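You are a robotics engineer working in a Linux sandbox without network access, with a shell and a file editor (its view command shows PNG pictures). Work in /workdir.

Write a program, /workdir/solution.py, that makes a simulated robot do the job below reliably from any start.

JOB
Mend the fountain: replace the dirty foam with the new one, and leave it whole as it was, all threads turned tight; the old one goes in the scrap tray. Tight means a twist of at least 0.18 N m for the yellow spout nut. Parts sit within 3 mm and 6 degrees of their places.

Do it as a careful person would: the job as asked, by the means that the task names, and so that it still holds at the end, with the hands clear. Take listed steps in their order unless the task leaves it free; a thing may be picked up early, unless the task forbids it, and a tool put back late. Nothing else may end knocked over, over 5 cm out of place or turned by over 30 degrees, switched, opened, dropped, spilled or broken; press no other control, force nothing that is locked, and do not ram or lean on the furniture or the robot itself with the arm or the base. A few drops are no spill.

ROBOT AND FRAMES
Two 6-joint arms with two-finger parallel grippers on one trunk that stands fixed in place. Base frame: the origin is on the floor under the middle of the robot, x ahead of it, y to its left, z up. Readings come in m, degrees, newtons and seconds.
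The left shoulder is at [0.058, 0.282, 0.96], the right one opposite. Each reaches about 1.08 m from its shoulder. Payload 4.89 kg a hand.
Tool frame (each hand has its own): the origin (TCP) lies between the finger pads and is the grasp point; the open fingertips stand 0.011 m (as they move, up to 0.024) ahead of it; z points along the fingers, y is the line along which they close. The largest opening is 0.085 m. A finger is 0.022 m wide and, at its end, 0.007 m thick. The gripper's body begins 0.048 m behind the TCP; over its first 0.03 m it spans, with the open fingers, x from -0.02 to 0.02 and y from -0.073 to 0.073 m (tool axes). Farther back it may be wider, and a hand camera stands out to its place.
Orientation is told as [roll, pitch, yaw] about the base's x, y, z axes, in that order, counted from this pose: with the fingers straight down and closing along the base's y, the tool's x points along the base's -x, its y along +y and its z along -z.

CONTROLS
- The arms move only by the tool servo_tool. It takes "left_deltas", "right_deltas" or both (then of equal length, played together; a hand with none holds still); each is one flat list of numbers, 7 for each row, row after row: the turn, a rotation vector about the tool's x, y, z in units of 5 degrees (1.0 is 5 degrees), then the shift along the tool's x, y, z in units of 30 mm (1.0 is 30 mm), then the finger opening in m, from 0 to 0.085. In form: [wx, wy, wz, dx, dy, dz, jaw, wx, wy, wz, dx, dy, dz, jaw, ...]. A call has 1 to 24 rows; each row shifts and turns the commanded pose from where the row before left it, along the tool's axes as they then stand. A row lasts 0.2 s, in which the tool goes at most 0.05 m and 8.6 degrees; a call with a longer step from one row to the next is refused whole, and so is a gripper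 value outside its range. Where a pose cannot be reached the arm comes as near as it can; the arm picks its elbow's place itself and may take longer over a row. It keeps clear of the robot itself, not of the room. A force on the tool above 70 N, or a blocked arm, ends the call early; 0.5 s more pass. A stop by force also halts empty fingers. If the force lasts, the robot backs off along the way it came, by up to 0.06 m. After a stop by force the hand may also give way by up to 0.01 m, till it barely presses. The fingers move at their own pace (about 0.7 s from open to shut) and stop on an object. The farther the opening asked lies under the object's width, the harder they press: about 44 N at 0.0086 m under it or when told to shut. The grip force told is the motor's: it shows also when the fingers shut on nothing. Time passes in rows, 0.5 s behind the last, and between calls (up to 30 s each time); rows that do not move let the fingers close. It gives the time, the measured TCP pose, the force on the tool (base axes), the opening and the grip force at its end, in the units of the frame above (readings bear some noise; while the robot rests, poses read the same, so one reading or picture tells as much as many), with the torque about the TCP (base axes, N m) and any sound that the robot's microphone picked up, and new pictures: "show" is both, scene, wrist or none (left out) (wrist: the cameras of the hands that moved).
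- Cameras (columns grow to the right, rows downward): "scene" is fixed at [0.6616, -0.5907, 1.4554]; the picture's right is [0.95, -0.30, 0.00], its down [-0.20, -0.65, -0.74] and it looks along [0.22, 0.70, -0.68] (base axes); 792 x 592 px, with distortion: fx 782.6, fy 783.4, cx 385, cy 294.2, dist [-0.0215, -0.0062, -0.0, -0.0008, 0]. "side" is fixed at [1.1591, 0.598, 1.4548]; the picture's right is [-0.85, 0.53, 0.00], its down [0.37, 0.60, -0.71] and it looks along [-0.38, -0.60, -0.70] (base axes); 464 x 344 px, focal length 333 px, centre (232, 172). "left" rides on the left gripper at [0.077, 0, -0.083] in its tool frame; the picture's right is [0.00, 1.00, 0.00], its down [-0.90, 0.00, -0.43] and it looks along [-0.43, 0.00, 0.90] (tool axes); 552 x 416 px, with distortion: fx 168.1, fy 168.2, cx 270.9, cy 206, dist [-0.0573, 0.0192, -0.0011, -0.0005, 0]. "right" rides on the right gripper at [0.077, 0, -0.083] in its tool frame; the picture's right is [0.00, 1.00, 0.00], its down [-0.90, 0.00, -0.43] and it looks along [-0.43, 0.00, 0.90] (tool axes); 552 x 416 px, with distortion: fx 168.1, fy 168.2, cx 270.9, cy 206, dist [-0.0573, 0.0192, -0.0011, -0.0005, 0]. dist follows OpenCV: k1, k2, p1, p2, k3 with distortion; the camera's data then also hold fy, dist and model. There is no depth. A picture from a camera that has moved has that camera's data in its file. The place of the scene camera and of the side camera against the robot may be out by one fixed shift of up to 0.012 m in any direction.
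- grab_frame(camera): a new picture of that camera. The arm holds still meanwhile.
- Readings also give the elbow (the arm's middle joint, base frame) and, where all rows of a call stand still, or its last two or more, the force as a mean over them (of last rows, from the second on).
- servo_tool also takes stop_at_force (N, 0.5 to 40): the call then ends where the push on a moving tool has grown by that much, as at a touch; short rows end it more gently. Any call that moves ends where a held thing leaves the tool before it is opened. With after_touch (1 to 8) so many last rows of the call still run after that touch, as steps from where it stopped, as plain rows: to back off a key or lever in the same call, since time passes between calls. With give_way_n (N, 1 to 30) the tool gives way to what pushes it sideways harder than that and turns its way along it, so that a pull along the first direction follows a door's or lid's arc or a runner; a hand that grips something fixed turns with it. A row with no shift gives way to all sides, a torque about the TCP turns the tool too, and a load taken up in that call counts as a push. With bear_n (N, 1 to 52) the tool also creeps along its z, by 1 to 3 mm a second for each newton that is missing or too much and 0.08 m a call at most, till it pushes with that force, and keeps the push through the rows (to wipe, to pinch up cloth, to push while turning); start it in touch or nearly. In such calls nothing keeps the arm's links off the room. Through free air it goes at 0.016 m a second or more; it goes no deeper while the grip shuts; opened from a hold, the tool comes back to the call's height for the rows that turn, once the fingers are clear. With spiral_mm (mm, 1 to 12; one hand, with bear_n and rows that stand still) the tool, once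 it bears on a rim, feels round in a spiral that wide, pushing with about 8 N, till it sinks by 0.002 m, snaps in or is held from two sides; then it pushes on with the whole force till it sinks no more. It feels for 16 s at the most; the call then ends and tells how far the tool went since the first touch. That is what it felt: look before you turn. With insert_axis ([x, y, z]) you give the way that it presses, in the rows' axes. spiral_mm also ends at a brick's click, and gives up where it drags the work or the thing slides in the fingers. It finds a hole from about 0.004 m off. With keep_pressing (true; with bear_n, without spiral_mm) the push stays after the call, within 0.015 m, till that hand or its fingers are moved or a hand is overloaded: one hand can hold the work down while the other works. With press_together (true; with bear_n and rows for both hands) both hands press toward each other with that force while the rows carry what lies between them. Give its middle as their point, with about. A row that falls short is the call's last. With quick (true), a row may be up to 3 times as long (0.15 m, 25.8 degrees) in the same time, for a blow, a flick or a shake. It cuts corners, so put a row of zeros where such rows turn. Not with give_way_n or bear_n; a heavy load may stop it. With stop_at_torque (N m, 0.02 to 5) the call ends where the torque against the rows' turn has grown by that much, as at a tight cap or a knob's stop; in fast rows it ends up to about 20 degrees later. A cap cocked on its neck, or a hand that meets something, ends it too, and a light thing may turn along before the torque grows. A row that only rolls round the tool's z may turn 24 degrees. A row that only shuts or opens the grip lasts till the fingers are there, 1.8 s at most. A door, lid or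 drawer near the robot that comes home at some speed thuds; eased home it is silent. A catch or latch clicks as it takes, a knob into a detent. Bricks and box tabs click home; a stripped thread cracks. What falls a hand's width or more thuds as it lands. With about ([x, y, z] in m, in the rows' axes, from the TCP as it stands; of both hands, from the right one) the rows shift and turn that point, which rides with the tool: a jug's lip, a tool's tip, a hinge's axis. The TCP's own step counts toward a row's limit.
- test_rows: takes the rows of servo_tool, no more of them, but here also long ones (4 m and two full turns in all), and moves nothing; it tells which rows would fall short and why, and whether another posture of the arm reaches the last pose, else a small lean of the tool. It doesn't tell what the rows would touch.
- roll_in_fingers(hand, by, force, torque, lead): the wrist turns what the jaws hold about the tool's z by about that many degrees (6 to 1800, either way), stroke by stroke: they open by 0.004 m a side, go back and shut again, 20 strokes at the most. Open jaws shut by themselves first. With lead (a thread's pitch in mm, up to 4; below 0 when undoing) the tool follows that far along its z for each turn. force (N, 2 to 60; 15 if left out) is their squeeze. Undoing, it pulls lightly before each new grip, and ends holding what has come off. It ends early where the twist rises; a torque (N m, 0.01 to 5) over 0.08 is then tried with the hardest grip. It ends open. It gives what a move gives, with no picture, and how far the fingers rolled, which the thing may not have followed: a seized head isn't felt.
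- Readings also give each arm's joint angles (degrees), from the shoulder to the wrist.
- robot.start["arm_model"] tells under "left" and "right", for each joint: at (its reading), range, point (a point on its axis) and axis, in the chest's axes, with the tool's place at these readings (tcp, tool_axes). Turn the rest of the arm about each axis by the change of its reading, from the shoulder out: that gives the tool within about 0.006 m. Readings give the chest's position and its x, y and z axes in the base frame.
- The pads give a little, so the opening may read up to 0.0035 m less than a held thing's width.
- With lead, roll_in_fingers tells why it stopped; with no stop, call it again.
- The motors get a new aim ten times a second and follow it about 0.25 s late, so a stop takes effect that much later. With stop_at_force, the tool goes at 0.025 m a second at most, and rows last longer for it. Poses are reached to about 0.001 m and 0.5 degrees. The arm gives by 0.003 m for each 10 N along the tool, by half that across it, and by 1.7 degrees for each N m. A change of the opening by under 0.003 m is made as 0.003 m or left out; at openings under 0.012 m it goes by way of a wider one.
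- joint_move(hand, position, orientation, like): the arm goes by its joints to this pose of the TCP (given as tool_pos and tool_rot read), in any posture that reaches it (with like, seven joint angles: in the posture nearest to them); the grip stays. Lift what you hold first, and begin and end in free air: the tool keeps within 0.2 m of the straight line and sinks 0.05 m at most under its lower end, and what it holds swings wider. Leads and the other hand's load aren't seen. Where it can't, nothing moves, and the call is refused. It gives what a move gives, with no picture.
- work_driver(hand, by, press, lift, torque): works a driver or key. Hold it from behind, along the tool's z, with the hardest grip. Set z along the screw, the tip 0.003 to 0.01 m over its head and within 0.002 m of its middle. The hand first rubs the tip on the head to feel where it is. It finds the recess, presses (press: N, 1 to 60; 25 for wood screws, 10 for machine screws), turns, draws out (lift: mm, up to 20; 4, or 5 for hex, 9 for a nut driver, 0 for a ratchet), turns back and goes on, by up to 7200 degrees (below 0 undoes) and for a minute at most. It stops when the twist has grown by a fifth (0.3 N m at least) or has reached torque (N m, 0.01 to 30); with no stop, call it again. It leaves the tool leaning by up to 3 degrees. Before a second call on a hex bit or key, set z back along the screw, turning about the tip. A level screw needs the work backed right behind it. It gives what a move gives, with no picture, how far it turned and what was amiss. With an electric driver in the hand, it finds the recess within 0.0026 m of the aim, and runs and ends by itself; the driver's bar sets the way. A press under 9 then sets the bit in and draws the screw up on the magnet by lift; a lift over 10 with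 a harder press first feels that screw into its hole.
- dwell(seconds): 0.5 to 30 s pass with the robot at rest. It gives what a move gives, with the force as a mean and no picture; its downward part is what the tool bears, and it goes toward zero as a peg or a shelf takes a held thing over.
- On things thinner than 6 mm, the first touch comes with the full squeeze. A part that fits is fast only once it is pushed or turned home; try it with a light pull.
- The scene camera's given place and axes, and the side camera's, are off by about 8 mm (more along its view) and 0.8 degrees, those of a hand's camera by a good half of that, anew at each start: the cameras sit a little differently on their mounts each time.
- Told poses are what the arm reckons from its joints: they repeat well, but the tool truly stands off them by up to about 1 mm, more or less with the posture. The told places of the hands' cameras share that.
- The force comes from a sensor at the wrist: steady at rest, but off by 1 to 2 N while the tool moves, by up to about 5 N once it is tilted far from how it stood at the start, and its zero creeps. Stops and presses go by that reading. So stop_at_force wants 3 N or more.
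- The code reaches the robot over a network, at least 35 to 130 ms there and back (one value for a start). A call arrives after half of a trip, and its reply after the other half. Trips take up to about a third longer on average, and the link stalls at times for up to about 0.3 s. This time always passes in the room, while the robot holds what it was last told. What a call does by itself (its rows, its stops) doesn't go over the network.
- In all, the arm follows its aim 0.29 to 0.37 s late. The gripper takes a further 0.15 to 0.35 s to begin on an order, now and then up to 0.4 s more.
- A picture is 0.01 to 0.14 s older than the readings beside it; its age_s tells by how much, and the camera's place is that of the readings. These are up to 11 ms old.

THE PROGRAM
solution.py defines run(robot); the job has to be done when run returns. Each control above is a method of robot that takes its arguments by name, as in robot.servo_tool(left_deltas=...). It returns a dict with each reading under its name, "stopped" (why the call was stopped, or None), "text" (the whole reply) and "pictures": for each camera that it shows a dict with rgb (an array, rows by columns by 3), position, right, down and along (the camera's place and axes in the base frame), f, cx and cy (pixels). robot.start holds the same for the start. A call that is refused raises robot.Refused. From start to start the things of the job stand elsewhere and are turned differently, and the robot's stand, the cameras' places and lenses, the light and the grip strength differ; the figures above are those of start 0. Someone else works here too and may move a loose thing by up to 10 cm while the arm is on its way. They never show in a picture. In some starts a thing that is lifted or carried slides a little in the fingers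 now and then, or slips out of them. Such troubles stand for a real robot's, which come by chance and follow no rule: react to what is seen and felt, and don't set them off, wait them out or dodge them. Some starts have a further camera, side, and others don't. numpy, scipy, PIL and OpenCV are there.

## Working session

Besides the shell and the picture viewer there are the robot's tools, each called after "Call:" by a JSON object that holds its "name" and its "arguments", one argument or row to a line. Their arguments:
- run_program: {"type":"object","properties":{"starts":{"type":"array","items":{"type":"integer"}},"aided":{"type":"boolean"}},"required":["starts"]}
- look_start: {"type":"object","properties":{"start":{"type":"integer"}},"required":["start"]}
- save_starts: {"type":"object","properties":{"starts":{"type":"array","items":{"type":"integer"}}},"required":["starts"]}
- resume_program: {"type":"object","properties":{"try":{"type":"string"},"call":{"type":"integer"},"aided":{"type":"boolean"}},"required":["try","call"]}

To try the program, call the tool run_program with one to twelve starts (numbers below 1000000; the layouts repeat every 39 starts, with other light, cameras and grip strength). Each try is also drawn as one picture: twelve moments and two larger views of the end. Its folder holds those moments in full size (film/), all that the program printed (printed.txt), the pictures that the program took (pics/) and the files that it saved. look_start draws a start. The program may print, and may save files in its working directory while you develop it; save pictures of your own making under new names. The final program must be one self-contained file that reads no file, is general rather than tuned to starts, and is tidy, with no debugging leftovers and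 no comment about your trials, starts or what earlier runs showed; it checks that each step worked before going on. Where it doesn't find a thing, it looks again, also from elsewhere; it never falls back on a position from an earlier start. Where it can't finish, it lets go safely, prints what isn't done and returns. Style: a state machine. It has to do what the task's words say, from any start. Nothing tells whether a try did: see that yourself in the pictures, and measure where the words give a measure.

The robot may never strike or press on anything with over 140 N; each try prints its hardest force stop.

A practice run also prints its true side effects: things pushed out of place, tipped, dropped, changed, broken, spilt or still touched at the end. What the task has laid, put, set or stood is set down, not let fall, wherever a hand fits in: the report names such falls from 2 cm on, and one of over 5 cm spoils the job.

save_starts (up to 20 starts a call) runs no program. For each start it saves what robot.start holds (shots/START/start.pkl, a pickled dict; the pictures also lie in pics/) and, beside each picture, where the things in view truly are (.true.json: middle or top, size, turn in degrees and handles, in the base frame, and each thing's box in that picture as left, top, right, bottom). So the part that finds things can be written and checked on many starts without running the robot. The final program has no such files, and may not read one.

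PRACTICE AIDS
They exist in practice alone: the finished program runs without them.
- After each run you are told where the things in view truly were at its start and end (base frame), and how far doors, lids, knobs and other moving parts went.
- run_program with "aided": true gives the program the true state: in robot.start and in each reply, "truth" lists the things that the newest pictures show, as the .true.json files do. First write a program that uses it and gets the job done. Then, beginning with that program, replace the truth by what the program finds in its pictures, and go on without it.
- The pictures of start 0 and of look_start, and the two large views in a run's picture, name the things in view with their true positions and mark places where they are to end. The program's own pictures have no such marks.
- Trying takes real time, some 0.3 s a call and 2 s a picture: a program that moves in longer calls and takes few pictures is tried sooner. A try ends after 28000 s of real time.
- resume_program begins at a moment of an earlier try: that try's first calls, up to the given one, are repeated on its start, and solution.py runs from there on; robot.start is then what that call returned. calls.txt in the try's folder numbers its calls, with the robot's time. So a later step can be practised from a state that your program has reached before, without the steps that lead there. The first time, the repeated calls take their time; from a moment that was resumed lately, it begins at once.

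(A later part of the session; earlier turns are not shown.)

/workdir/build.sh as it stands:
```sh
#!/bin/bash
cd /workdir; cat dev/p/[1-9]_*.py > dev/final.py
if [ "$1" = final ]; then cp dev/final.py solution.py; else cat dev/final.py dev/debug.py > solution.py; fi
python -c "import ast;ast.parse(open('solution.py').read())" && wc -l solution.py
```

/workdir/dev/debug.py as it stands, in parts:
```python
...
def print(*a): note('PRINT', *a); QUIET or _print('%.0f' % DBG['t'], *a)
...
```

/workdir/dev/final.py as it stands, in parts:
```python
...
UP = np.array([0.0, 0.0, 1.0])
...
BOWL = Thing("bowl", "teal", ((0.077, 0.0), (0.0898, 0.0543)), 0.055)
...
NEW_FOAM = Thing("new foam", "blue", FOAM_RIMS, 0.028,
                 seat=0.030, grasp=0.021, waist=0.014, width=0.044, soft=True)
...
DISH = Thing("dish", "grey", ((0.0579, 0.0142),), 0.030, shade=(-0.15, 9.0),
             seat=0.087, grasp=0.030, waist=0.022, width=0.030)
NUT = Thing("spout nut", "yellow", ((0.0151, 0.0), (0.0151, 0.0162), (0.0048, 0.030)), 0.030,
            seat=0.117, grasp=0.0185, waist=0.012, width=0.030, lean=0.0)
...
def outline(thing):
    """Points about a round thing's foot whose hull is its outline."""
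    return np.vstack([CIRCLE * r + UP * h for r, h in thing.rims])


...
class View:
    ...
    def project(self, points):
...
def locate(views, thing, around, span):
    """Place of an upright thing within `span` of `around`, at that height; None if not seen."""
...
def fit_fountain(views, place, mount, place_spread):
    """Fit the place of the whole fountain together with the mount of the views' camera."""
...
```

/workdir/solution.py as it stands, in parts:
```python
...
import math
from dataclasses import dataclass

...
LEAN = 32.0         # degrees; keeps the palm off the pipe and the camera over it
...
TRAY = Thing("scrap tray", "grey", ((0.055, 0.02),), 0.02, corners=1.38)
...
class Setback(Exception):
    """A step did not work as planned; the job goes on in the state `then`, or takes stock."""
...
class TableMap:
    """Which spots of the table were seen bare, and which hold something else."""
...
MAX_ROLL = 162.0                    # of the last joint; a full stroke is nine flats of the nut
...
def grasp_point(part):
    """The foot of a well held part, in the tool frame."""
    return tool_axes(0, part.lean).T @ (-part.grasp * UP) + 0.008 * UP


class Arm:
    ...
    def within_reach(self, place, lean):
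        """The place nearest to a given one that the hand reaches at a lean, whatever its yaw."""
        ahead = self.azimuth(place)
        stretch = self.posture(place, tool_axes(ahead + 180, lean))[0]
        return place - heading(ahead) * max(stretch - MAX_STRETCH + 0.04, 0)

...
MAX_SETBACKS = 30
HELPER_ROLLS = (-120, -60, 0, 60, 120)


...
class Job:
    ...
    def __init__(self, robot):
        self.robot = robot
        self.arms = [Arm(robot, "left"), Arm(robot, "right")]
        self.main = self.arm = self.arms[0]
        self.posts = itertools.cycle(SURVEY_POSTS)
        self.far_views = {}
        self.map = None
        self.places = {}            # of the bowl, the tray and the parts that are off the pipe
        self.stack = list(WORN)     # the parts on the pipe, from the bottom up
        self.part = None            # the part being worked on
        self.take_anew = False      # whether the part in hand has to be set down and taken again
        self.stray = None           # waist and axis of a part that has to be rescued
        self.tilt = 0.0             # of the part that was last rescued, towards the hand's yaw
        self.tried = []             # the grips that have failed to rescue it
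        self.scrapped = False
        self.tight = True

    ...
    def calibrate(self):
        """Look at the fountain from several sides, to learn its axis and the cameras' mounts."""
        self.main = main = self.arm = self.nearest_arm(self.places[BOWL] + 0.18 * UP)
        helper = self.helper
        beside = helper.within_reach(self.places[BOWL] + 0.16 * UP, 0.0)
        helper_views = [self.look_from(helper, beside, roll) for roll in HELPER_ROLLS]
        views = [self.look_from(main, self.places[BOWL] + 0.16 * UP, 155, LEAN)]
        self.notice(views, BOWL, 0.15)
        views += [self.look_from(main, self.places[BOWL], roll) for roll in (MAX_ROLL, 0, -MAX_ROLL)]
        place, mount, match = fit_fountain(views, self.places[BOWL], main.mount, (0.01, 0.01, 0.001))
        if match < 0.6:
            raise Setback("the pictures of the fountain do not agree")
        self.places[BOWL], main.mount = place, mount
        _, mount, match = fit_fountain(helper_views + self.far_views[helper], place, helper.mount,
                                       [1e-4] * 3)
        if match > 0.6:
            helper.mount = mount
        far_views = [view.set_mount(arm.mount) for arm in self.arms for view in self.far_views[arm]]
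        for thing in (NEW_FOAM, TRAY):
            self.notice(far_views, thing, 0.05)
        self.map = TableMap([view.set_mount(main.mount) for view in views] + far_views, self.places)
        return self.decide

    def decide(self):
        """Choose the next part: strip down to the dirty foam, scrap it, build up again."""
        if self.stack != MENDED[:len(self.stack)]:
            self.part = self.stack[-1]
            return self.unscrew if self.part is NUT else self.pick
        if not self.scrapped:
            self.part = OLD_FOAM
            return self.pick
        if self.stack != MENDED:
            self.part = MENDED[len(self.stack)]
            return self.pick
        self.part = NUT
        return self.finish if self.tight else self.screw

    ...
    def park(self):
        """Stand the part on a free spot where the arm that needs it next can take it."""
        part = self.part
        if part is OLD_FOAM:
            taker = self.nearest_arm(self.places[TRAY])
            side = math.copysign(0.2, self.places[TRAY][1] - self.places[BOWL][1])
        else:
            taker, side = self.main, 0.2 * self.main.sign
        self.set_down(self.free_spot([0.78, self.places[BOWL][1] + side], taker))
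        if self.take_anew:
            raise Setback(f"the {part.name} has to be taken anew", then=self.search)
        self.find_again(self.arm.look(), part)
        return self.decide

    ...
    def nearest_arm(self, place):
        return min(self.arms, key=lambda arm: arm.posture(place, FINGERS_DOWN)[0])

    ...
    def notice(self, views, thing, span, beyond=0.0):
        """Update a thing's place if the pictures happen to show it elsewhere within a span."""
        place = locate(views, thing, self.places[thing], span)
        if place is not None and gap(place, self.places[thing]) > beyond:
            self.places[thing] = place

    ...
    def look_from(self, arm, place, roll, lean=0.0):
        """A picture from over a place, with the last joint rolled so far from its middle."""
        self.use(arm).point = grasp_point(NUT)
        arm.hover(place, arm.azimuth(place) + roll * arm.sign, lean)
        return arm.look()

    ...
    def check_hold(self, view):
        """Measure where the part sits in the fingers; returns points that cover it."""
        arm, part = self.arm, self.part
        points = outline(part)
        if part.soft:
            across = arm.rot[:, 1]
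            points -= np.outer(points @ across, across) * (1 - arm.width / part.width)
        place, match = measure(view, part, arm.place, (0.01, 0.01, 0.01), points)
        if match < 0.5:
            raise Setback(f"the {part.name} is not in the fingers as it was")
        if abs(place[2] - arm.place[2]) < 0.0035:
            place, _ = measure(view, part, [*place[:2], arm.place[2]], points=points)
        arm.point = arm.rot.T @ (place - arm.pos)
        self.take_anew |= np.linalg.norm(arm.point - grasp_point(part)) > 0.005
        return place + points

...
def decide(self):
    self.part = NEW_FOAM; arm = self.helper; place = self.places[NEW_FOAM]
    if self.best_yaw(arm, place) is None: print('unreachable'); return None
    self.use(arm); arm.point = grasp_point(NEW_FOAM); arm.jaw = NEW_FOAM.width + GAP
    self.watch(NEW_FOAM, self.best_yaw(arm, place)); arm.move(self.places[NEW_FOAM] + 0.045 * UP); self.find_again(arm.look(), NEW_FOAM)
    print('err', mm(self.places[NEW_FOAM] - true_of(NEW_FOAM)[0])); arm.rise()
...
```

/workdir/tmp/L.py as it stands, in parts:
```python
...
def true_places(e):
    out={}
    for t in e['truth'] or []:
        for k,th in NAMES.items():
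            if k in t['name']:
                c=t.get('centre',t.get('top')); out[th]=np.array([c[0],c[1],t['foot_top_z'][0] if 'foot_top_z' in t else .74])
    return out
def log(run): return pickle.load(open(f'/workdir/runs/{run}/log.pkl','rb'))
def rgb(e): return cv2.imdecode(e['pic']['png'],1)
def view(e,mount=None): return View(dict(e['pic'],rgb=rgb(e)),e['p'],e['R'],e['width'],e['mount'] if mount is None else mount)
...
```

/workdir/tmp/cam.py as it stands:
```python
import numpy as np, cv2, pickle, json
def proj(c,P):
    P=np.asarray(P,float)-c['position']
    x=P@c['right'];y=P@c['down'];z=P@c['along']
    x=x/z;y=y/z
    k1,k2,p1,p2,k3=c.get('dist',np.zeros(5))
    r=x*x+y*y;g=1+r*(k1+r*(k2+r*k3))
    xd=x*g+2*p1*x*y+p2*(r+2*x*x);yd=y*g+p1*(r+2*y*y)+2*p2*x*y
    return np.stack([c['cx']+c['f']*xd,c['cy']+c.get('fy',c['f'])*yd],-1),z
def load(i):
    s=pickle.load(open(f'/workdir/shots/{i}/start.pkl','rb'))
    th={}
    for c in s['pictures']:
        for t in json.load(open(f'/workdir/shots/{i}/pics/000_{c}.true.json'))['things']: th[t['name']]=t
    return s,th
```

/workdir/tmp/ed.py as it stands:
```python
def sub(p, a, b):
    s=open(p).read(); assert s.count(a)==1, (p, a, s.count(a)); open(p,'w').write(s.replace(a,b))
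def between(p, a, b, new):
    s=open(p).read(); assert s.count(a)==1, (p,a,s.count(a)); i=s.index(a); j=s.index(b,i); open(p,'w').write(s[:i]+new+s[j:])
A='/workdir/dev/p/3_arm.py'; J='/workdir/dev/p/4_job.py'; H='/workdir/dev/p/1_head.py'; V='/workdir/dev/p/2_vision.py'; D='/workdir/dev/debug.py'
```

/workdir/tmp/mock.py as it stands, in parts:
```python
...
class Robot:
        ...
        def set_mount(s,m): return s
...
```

Call:
{"name": "run_program", "arguments": {
  "starts": [6084,5110,6028,6126,5044,6155,6070,5121],
  "aided": true
}}

```text
start 6084: the program ran to its end; ended at 51 s after 26 calls; force stops 0; side effects: none; picture: runs/037_start6084/film.png
truly, at the start (base frame, m): dog fountain bowl middle [0.757, 0.059, 0.806], turned -96.0 degrees; new foam middle [0.934, 0.197, 0.754], turned 178.0 degrees; white strainer cage middle [0.757, 0.059, 0.787], turned -96.0 degrees; black carbon cartridge middle [0.757, 0.059, 0.816], turned -96.0 degrees; cream drinking dish middle [0.757, 0.059, 0.842], turned -96.0 degrees; yellow spout nut middle [0.757, 0.059, 0.872], turned -96.0 degrees; dirty foam middle [0.757, 0.059, 0.784], turned -96.0 degrees; scrap tray top [0.915, -0.16, 0.744], turned -90.0 degrees; scrap tray middle [0.915, -0.16, 0.75], turned -90.0 degrees
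truly, at the end (base frame, m): dog fountain bowl middle [0.757, 0.059, 0.806], turned -96.0 degrees; new foam middle [0.934, 0.197, 0.754], turned 178.0 degrees; white strainer cage middle [0.757, 0.059, 0.787], turned -96.0 degrees; black carbon cartridge middle [0.757, 0.059, 0.816], turned -96.0 degrees; cream drinking dish middle [0.757, 0.059, 0.842], turned -96.0 degrees; yellow spout nut middle [0.757, 0.059, 0.872], turned -96.0 degrees; dirty foam middle [0.757, 0.059, 0.784], turned -96.0 degrees; scrap tray top [0.915, -0.16, 0.744], turned -90.0 degrees; scrap tray middle [0.915, -0.16, 0.75], turned -90.0 degrees; leaflet middle [1.161, 0.204, 0.873], turned -85.0 degrees
51 unreachable

start 5110: the program ran to its end; ended at 72 s after 35 calls; force stops 0; side effects: none; picture: runs/037_start5110/film.png
truly, at the start (base frame, m): dog fountain bowl middle [0.867, 0.287, 0.806], turned -136.0 degrees; new foam middle [0.707, -0.005, 0.754], turned -157.0 degrees; white strainer cage middle [0.867, 0.287, 0.787], turned -136.0 degrees; black carbon cartridge middle [0.867, 0.287, 0.816], turned -136.0 degrees; cream drinking dish middle [0.867, 0.287, 0.842], turned -136.0 degrees; yellow spout nut middle [0.867, 0.287, 0.872], turned -136.0 degrees; dirty foam middle [0.867, 0.287, 0.784], turned -136.0 degrees; scrap tray top [0.813, 0.061, 0.744], turned -1.0 degrees; scrap tray middle [0.813, 0.061, 0.75], turned -1.0 degrees
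truly, at the end (base frame, m): dog fountain bowl middle [0.867, 0.287, 0.806], turned -136.0 degrees; new foam middle [0.716, -0.1, 0.754], turned -158.0 degrees; white strainer cage middle [0.867, 0.287, 0.787], turned -136.0 degrees; black carbon cartridge middle [0.867, 0.287, 0.816], turned -136.0 degrees; cream drinking dish middle [0.867, 0.287, 0.842], turned -136.0 degrees; yellow spout nut middle [0.867, 0.287, 0.872], turned -136.0 degrees; dirty foam middle [0.867, 0.287, 0.784], turned -136.0 degrees; scrap tray top [0.813, 0.061, 0.744], turned -1.0 degrees; scrap tray middle [0.813, 0.061, 0.75], turned -1.0 degrees
70 err [0.2, 4.6, 0.0]

start 6028: the program ran to its end; ended at 78 s after 37 calls; force stops 0; side effects: none; picture: runs/037_start6028/film.png
truly, at the start (base frame, m): dog fountain bowl middle [0.861, 0.27, 0.806], turned -88.0 degrees; new foam middle [0.832, 0.03, 0.754], turned 179.0 degrees; white strainer cage middle [0.861, 0.27, 0.787], turned -88.0 degrees; black carbon cartridge middle [0.861, 0.27, 0.816], turned -88.0 degrees; cream drinking dish middle [0.861, 0.27, 0.842], turned -88.0 degrees; yellow spout nut middle [0.861, 0.27, 0.872], turned -88.0 degrees; dirty foam middle [0.861, 0.27, 0.784], turned -88.0 degrees; scrap tray top [0.965, -0.11, 0.744], turned -90.0 degrees
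truly, at the end (base frame, m): dog fountain bowl middle [0.861, 0.27, 0.806], turned -88.0 degrees; new foam middle [0.777, 0.033, 0.754], turned 177.0 degrees; white strainer cage middle [0.861, 0.27, 0.787], turned -88.0 degrees; cream drinking dish middle [0.861, 0.27, 0.842], turned -88.0 degrees; yellow spout nut middle [0.861, 0.27, 0.872], turned -88.0 degrees; dirty foam middle [0.861, 0.27, 0.784], turned -88.0 degrees; scrap tray top [0.965, -0.11, 0.744], turned -90.0 degrees; scrap tray middle [0.965, -0.11, 0.75], turned -90.0 degrees; leaflet middle [1.158, 0.304, 0.873], turned -89.0 degrees
76 err [0.0, 0.7, 0.0]

start 6126: the program ran to its end; ended at 71 s after 34 calls; force stops 0; side effects: none; picture: runs/037_start6126/film.png
truly, at the start (base frame, m): dog fountain bowl middle [0.842, -0.029, 0.806], turned -118.0 degrees; new foam middle [0.8, -0.242, 0.754], turned -8.0 degrees; white strainer cage middle [0.842, -0.029, 0.787], turned -118.0 degrees; black carbon cartridge middle [0.842, -0.029, 0.816], turned -118.0 degrees; cream drinking dish middle [0.842, -0.029, 0.842], turned -118.0 degrees; yellow spout nut middle [0.842, -0.029, 0.872], turned -118.0 degrees; dirty foam middle [0.842, -0.029, 0.784], turned -118.0 degrees; scrap tray top [0.915, -0.26, 0.744], turned -90.0 degrees
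truly, at the end (base frame, m): dog fountain bowl middle [0.842, -0.029, 0.806], turned -118.0 degrees; new foam middle [0.8, -0.242, 0.754], turned -8.0 degrees; white strainer cage middle [0.842, -0.029, 0.787], turned -118.0 degrees; black carbon cartridge middle [0.842, -0.029, 0.816], turned -118.0 degrees; cream drinking dish middle [0.842, -0.029, 0.842], turned -118.0 degrees; yellow spout nut middle [0.842, -0.029, 0.872], turned -118.0 degrees; dirty foam middle [0.842, -0.029, 0.784], turned -118.0 degrees; scrap tray top [0.915, -0.26, 0.744], turned -90.0 degrees; scrap tray middle [0.915, -0.26, 0.75], turned -90.0 degrees; leaflet middle [1.119, -0.053, 0.873], turned -94.0 degrees
68 err [-0.1, 0.5, 0.0]

start 5044: the program ran to its end; ended at 76 s after 38 calls; force stops 0; side effects: none; picture: runs/037_start5044/film.png
truly, at the start (base frame, m): dog fountain bowl middle [0.812, 0.238, 0.806], turned -34.0 degrees; new foam middle [0.701, -0.047, 0.754], turned 127.0 degrees; white strainer cage middle [0.812, 0.238, 0.787], turned -34.0 degrees; black carbon cartridge middle [0.812, 0.238, 0.816], turned -34.0 degrees; cream drinking dish middle [0.812, 0.238, 0.842], turned -34.0 degrees; yellow spout nut middle [0.812, 0.238, 0.872], turned -34.0 degrees; dirty foam middle [0.812, 0.238, 0.784], turned -34.0 degrees; scrap tray top [0.811, 0.008, 0.744], turned 8.0 degrees; scrap tray middle [0.811, 0.008, 0.75], turned 8.0 degrees
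truly, at the end (base frame, m): dog fountain bowl middle [0.812, 0.238, 0.806], turned -34.0 degrees; new foam middle [0.701, -0.047, 0.754], turned 127.0 degrees; white strainer cage middle [0.812, 0.238, 0.787], turned -34.0 degrees; black carbon cartridge middle [0.812, 0.238, 0.816], turned -34.0 degrees; cream drinking dish middle [0.812, 0.238, 0.842], turned -34.0 degrees; yellow spout nut middle [0.812, 0.238, 0.872], turned -34.0 degrees; dirty foam middle [0.812, 0.238, 0.784], turned -34.0 degrees; scrap tray top [0.811, 0.008, 0.744], turned 8.0 degrees; scrap tray middle [0.811, 0.008, 0.75], turned 8.0 degrees
74 err [0.2, -0.6, 0.0]

start 6155: the program ran to its end; ended at 74 s after 37 calls; force stops 0; side effects: none; picture: runs/037_start6155/film.png
truly, at the start (base frame, m): dog fountain bowl middle [0.792, 0.166, 0.806], turned -150.0 degrees; new foam middle [0.745, -0.074, 0.754], turned 100.0 degrees; white strainer cage middle [0.792, 0.166, 0.787], turned -150.0 degrees; black carbon cartridge middle [0.792, 0.166, 0.816], turned -150.0 degrees; cream drinking dish middle [0.792, 0.166, 0.842], turned -150.0 degrees; yellow spout nut middle [0.792, 0.166, 0.872], turned -150.0 degrees; dirty foam middle [0.792, 0.166, 0.784], turned -150.0 degrees; scrap tray top [0.915, -0.21, 0.744], turned -90.0 degrees
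truly, at the end (base frame, m): dog fountain bowl middle [0.792, 0.166, 0.806], turned -150.0 degrees; new foam middle [0.745, -0.074, 0.754], turned 100.0 degrees; white strainer cage middle [0.792, 0.166, 0.787], turned -150.0 degrees; cream drinking dish middle [0.792, 0.166, 0.842], turned -150.0 degrees; yellow spout nut middle [0.792, 0.166, 0.872], turned -150.0 degrees; dirty foam middle [0.792, 0.166, 0.784], turned -150.0 degrees; scrap tray top [0.915, -0.21, 0.744], turned -90.0 degrees; scrap tray middle [0.915, -0.21, 0.75], turned -90.0 degrees
72 err [-0.5, -0.4, 0.0]

start 6070: the program ran to its end; ended at 72 s after 35 calls; force stops 0; side effects: none; picture: runs/037_start6070/film.png
truly, at the start (base frame, m): dog fountain bowl middle [0.909, 0.166, 0.806], turned -139.0 degrees; new foam middle [0.849, -0.076, 0.754], turned -79.0 degrees; white strainer cage middle [0.909, 0.166, 0.787], turned -139.0 degrees; black carbon cartridge middle [0.909, 0.166, 0.816], turned -139.0 degrees; cream drinking dish middle [0.909, 0.166, 0.842], turned -139.0 degrees; yellow spout nut middle [0.909, 0.166, 0.872], turned -139.0 degrees; dirty foam middle [0.909, 0.166, 0.784], turned -139.0 degrees; scrap tray top [0.965, -0.11, 0.744], turned -90.0 degrees
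truly, at the end (base frame, m): dog fountain bowl middle [0.909, 0.166, 0.806], turned -139.0 degrees; new foam middle [0.849, -0.076, 0.754], turned -79.0 degrees; white strainer cage middle [0.909, 0.166, 0.787], turned -139.0 degrees; black carbon cartridge middle [0.909, 0.166, 0.816], turned -139.0 degrees; cream drinking dish middle [0.909, 0.166, 0.842], turned -139.0 degrees; yellow spout nut middle [0.909, 0.166, 0.872], turned -139.0 degrees; dirty foam middle [0.909, 0.166, 0.784], turned -139.0 degrees; scrap tray top [0.965, -0.11, 0.744], turned -90.0 degrees; scrap tray middle [0.965, -0.11, 0.75], turned -90.0 degrees
69 err [0.3, -0.7, 0.0]

start 5121: the program ran to its end; ended at 73 s after 35 calls; force stops 0; side effects: none; picture: runs/037_start5121/film.png
truly, at the start (base frame, m): dog fountain bowl middle [0.837, 0.245, 0.806], turned -75.0 degrees; new foam middle [0.772, -0.028, 0.754], turned -133.0 degrees; white strainer cage middle [0.837, 0.245, 0.787], turned -75.0 degrees; black carbon cartridge middle [0.837, 0.245, 0.816], turned -75.0 degrees; cream drinking dish middle [0.837, 0.245, 0.842], turned -75.0 degrees; yellow spout nut middle [0.837, 0.245, 0.872], turned -75.0 degrees; dirty foam middle [0.837, 0.245, 0.784], turned -75.0 degrees; scrap tray top [0.915, -0.16, 0.744], turned -90.0 degrees; scrap tray middle [0.915, -0.16, 0.75], turned -90.0 degrees
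truly, at the end (base frame, m): dog fountain bowl middle [0.837, 0.245, 0.806], turned -75.0 degrees; new foam middle [0.772, -0.028, 0.754], turned -133.0 degrees; white strainer cage middle [0.837, 0.245, 0.787], turned -75.0 degrees; black carbon cartridge middle [0.837, 0.245, 0.816], turned -75.0 degrees; cream drinking dish middle [0.837, 0.245, 0.842], turned -75.0 degrees; yellow spout nut middle [0.837, 0.245, 0.872], turned -75.0 degrees; dirty foam middle [0.837, 0.245, 0.784], turned -75.0 degrees; scrap tray top [0.915, -0.16, 0.744], turned -90.0 degrees; scrap tray middle [0.915, -0.16, 0.75], turned -90.0 degrees; leaflet middle [1.137, 0.114, 0.873], turned -76.0 degrees
71 err [-0.4, -0.9, 0.0]
```

```bash
cd /workdir/tmp && cat > hc.py <<'E'
from L import *
for r in sorted(glob.glob('/workdir/runs/037_*')):
    Lg=log(r.split('/')[-1]); far=[e for e in Lg[:2] if e['cam']=='right']; near=Lg[2:7]; last=Lg[-1]
    place=last['places']['bowl'] if len(Lg)>11 else true_places(Lg[8])[BOWL]
    print(r[-9:], len(Lg))
    for name,sub in (('none',None),('far',[]),('all',range(5)),('024',(0,2,4)),('123',(1,2,3)),('13',(1,3)),('04',(0,4)),('0134',(0,1,3,4))):
        m,match=np.zeros(6),0
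        if sub is not None:
            vs=[view(near[i],np.zeros(6)) for i in sub]+[view(e,np.zeros(6)) for e in far]
            _,m,match=fit_fountain(vs,place,np.zeros(6),[1e-4]*3)
        err=None
        if len(Lg)>11:
            t=true_places(last)[NEW_FOAM]; q=locate([view(last,m)],NEW_FOAM,np.array([*t[:2],place[2]]),0.05); err=None if q is None else ((q-t)*1000)[:2]
        print('   %5s'%name,m*1000,'%.2f'%match,err)
E
python hc.py
```

```text
start5044 13
    none [0. 0. 0. 0. 0. 0.] 0.00 [ 2.29 -0.43]
     far [-2.18 -0.61 -4.11 -2.34  4.23  1.16] 0.79 [0.66 0.15]
     all [-2.39  0.51 -2.87 -2.09  6.29 -1.76] 0.77 [ 0.26 -0.52]
     024 [-2.43  0.67 -2.84 -1.7   6.34 -1.85] 0.79 [ 0.18 -0.57]
     123 [-1.88  0.53 -3.44 -1.01  4.86 -0.43] 0.77 [ 0.45 -0.67]
      13 [-1.94  0.57 -3.41 -0.35  4.88  0.04] 0.78 [ 0.46 -0.57]
      04 [-2.59  0.58 -2.94 -2.62  6.59 -2.3 ] 0.79 [ 0.05 -0.56]
    0134 [-2.53  0.5  -2.87 -2.41  6.55 -2.01] 0.77 [ 0.18 -0.49]
start5110 13
    none [0. 0. 0. 0. 0. 0.] 0.00 [1.57 7.65]
     far [ 0.6   2.86  0.42 -2.84  4.99  9.42] 0.78 [-0.5   4.52]
     all [ 1.01  3.12  2.09 -1.81  6.71  9.64] 0.69 [0.22 4.64]
     024 [ 1.12  2.97  1.99 -2.75  6.54  9.29] 0.71 [0.26 4.5 ]
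     123 [ 1.18  3.4   2.36 -0.9   6.96  9.94] 0.70 [0.33 4.56]
      13 [ 0.47  2.97  2.5  -2.52  7.86  9.47] 0.72 [0.09 5.06]
      04 [ 1.13  2.81  1.9  -3.88  6.53  8.88] 0.74 [0.26 4.4 ]
    0134 [ 0.94  3.07  2.08 -2.12  6.86  9.57] 0.70 [0.18 4.66]
start5121 13
    none [0. 0. 0. 0. 0. 0.] 0.00 [-5.37  6.2 ]
     far [ 5.74  0.31  5.79 -2.39  3.7  -0.76] 0.75 [-0.3   1.87]
     all [ 7.69  3.06  6.97  1.69  2.79 -4.37] 0.68 [-0.25 -0.89]
     024 [ 7.67  2.98  6.88  0.86  2.92 -4.76] 0.67 [-0.32 -0.96]
     123 [ 7.73  2.03  7.38 -1.78  3.95 -4.44] 0.69 [ 0.37 -0.61]
      13 [ 7.65  2.05  7.28  0.45  3.8  -2.53] 0.71 [ 0.47 -0.29]
      04 [ 7.68  2.83  6.73 -0.61  3.02 -5.6 ] 0.67 [-0.36 -1.06]
    0134 [ 7.61  3.07  6.96  1.46  2.97 -4.53] 0.68 [-0.31 -0.88]
start6028 13
    none [0. 0. 0. 0. 0. 0.] 0.00 [-3.75 -3.55]
     far [-1.63 -1.81  6.26 -1.58  1.29 -0.96] 0.76 [-1.11  0.61]
     all [-0.69 -2.87  6.74 -2.8   1.23  0.64] 0.70 [0.23 0.85]
     024 [-0.76 -2.88  6.75 -2.69  1.27  0.73] 0.71 [0.21 0.92]
     123 [ 0.03 -1.16  6.27  2.56 -0.24  1.12] 0.71 [-0.02 -0.09]
      13 [ 0.2  -0.91  6.2   3.5  -0.55  1.25] 0.73 [-0.01 -0.25]
      04 [-0.9  -2.71  6.88 -1.45  1.52  1.28] 0.71 [0.22 1.12]
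    0134 [-0.71 -2.84  6.75 -2.64  1.26  0.71] 0.70 [0.23 0.88]
start6070 13
    none [0. 0. 0. 0. 0. 0.] 0.00 [4.59 1.02]
     far [ 2.43  1.34 -1.36 -7.09  7.64  3.02] 0.76 [ 1.31 -1.9 ]
     all [ 1.09  2.93 -1.85 -3.85  9.04 -0.61] 0.68 [ 0.35 -0.7 ]
     024 [ 1.16  2.79 -1.93 -4.61  8.83 -0.99] 0.68 [ 0.32 -0.75]
     123 [ 2.24  2.63 -1.62 -5.72  7.38  0.64] 0.72 [ 0.23 -1.55]
      13 [ 2.11  2.22 -1.56 -7.7   7.58 -0.2 ] 0.75 [ 0.34 -1.49]
      04 [ 1.4   2.6  -2.18 -6.05  8.26 -1.66] 0.68 [ 0.2  -0.89]
    0134 [ 1.09  2.88 -1.9  -4.27  9.   -0.66] 0.70 [ 0.32 -0.7 ]
start6084 11
    none [0. 0. 0. 0. 0. 0.] 0.00 None
     far [ 2.14  2.49  1.73  1.36 -8.81 -1.33] 0.73 None
     all [-2.76 -0.38  4.34 -0.35  0.22  9.47] 0.76 None
     024 [-2.87 -0.55  4.26 -1.02  0.71  8.96] 0.76 None
     123 [-2.69 -0.25  4.52  0.31  0.49  9.82] 0.75 None
      13 [-2.71 -0.23  4.47  0.42  0.38  9.99] 0.73 None
      04 [-3.08 -0.42  4.18 -0.63  1.03  8.96] 0.74 None
    0134 [-2.75 -0.45  4.28 -0.7   0.24  9.34] 0.75 None
start6126 13
    none [0. 0. 0. 0. 0. 0.] 0.00 [-0.84  2.3 ]
     far [ 6.74 -3.16  1.48  3.89 14.69 -1.5 ] 0.78 [ 1.95 -7.32]
     all [ 2.65 -1.42  0.04 -1.9  -5.59  5.64] 0.71 [-0.    0.58]
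     024 [ 2.67 -1.38  0.18 -1.76 -5.7   5.83] 0.64 [0.03 0.59]
     123 [ 2.06 -1.44 -0.22 -1.5  -3.12  4.  ] 0.65 [-0.01  0.72]
      13 [ 2.04 -1.5  -0.2  -1.8  -2.95  3.84] 0.58 [0.  0.7]
      04 [ 2.79 -1.27  0.33 -1.04 -6.43  5.65] 0.57 [0.11 0.56]
    0134 [ 2.71 -1.39  0.11 -1.67 -5.97  5.5 ] 0.68 [0.03 0.57]
start6155 13
    none [0. 0. 0. 0. 0. 0.] 0.00 [ 0.42 -0.62]
     far [-1.06  0.04  4.87  1.4  -3.27 -0.06] 0.77 [0.37 1.43]
     all [-0.86  2.39  6.84  1.82 -0.44 -6.31] 0.79 [-0.41 -0.35]
     024 [-0.97  2.28  6.85  1.21 -0.1  -6.62] 0.79 [-0.43 -0.3 ]
     123 [-0.2   2.69  6.63  3.4  -1.5  -5.68] 0.78 [-0.16 -0.78]
      13 [-0.21  2.93  6.75  4.07 -1.39 -5.84] 0.77 [-0.23 -0.86]
      04 [-1.09  2.26  6.89  0.95  0.24 -6.85] 0.80 [-0.47 -0.27]
    0134 [-0.89  2.42  6.89  1.98 -0.34 -6.32] 0.79 [-0.41 -0.34]
```

```bash
cd /workdir/tmp && grep -E "locate|fountain" ../runs/037_start5110/trace.txt | cut -c1-150; python - <<'E'
from L import *
Lg=log('037_start5110')
o=[]
for e in Lg[2:7]+Lg[-1:]:
    im=rgb(e)[:,:,::-1].copy(); v=view(e,Lg[-1]['mount']); tp=true_places(e); b=Lg[-1]['places']['bowl']
    shapes=[b+outline(t)+UP*t.seat for t in (BOWL,DISH,NUT)]+([tp[NEW_FOAM]+outline(NEW_FOAM)] if NEW_FOAM in tp else [])
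    for P in shapes: cv2.polylines(im,[cv2.convexHull((v.project(P)*16).round().astype(np.int32))],True,(0,0,255),1,cv2.LINE_AA,4)
    o.append(im)
cv2.imwrite('a.png',np.vstack([np.hstack(o[:3]),np.hstack(o[3:])]))
E
```

```text
   5.9 #4   locate bowl [863.3, 285.9, 740.0] err [-3.7, -1.1, 0.0] tilt 0
   5.9 #4   locate new foam [702.2, -12.7, 740.0] err [-4.8, -7.7, -0.0] tilt 0
   5.9 #4   locate scrap tray [809.6, 59.6, 740.0] err [-3.4, -1.4, 0.0] tilt None
  39.5 #19   locate bowl [869.7, 289.8, 740.0] err [2.7, 2.8, 0.0] tilt 0
  55.8 #28   fountain [867.3, 287.9, 740.0] [4.1, 3.7, 4.9, 6.4, -4.6, -0.1] 0.85
  55.8 #28   fountain [867.3, 287.9, 740.0] [1.0, 3.1, 2.1, -1.8, 6.7, 9.6] 0.69
  55.8 #28   locate new foam [707.7, -6.7, 740.0] err [0.7, -1.7, -0.0] tilt 0
  55.8 #28   locate scrap tray [810.7, 64.6, 740.0] err [-2.3, 3.6, 0.0] tilt None
  68.2 #32   locate new foam [708.4, -4.5, 740.0] err [1.4, 0.5, 0.0] tilt 0
  70.1 #34   locate new foam [715.2, -78.4, 740.0] err [0.2, 4.6, 0.0] tilt 0
```

View /workdir/tmp/a.png

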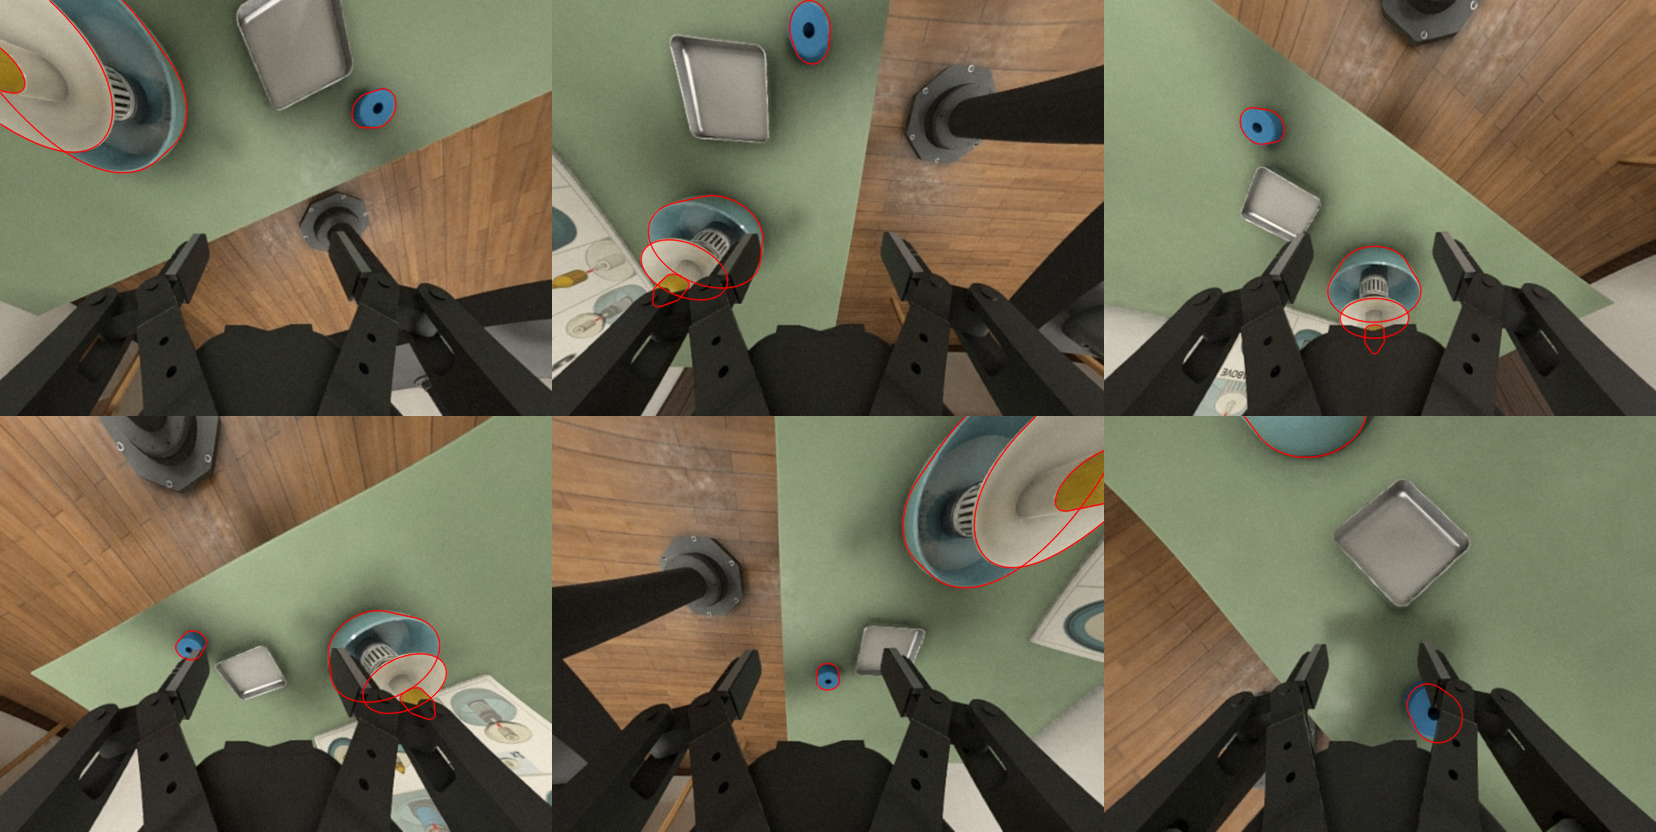

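```bash
cd /workdir && cat > tmp/e6.py <<'E'
from ed import *
between(J, '''        self.main = main = self.arm = self.nearest_arm(''', '''    def decide(self):''', '''        above = self.places[BOWL] + 0.16 * UP
        self.main = self.arm = self.nearest_arm(above)
        main, helper = self.main, self.helper
        beside = helper.within_reach(above, 0.0)
        side_views = [self.look_from(helper, beside, roll) for roll in range(-120, 121, 60)]
        views = [self.look_from(main, above, 155, LEAN)]
        self.notice(views, BOWL, 0.15)
        place = self.places[BOWL]
        views += [self.look_from(main, place, roll) for roll in (MAX_ROLL, 0, -MAX_ROLL)]
        place, mount, match = fit_fountain(views, place, main.mount, (0.01, 0.01, 0.001))
        if match < 0.6:
            raise Setback("the pictures of the fountain do not agree")
        self.places[BOWL], main.mount = place, mount
        side_views += self.far_views[helper]
        _, mount, match = fit_fountain(side_views, place, helper.mount, (1e-4, 1e-4, 1e-4))
        if match > 0.5:
            helper.mount = mount
        far_views = [view.set_mount(arm.mount) for arm in self.arms for view in self.far_views[arm]]
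        for thing in (NEW_FOAM, TRAY):
            self.notice(far_views, thing, 0.05)
        self.map = TableMap([view.set_mount(main.mount) for view in views] + far_views, self.places)
        return self.decide

''')
sub(J, '''HELPER_ROLLS = (-120, -60, 0, 60, 120)
''', '')
sub(J, '''        self.stray = None  ''', '''        self.retakes = Counter()    # how often that has happened to each part
        self.stray = None  ''')
sub(J, '''        if self.take_anew:
            raise Setback(f"the {part.name} has to be taken anew", then=self.search)''', '''        if self.take_anew:
            self.retakes[part] += 1
            raise Setback(f"the {part.name} has to be taken anew", then=self.search)''')
sub(J, '''        self.take_anew |= np.linalg.norm(arm.point - grasp_point(part)) > 0.005
''', '''        leeway = 0.005 + 0.002 * self.retakes[part]     # a slide that recurs is the camera's error
        self.take_anew |= np.linalg.norm(arm.point - grasp_point(part)) > leeway
''')
sub(H, '''from dataclasses import dataclass''', '''from collections import Counter
from dataclasses import dataclass''')
E
cd tmp && python e6.py && cd .. && ./build.sh && (cd tmp && timeout 550 python mock.py 2>&1 | awk '{print $1,$4, ($0 ~ /The fountain is whole/ ? "OK":"BAD " $0)}' | tr '\n' ';'); ./build.sh final; awk 'length>100' solution.py; rm -rf dev/p_v5; cp -r dev/p dev/p_v5
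```

```text
1437 solution.py
0 D0.764 OK;1 D0.772 OK;2 D0.770 OK;3 D0.791 OK;4 D0.793 OK;5 D0.791 OK;6 D0.771 OK;7 D0.807 OK;8 D0.770 OK;9 D0.807 OK;10 D0.769 OK;11 D0.799 OK;12 D0.771 OK;13 D0.770 OK;14 D0.771 OK;15 D0.770 OK;16 D0.771 OK;17 D0.771 OK;18 D0.770 OK;19 D0.782 OK;20 D0.770 OK;21 D0.784 OK;22 D0.771 OK;23 D0.770 OK;24 D0.770 OK;25 D0.802 OK;26 D0.790 OK;27 D0.767 OK;28 D0.772 OK;29 D0.770 OK;30 D0.782 OK;31 D0.770 OK;32 D0.769 OK;33 D0.793 OK;34 D0.769 OK;35 D0.770 OK;36 D0.795 OK;37 D0.770 OK;38 D0.792 OK;1360 solution.py
```

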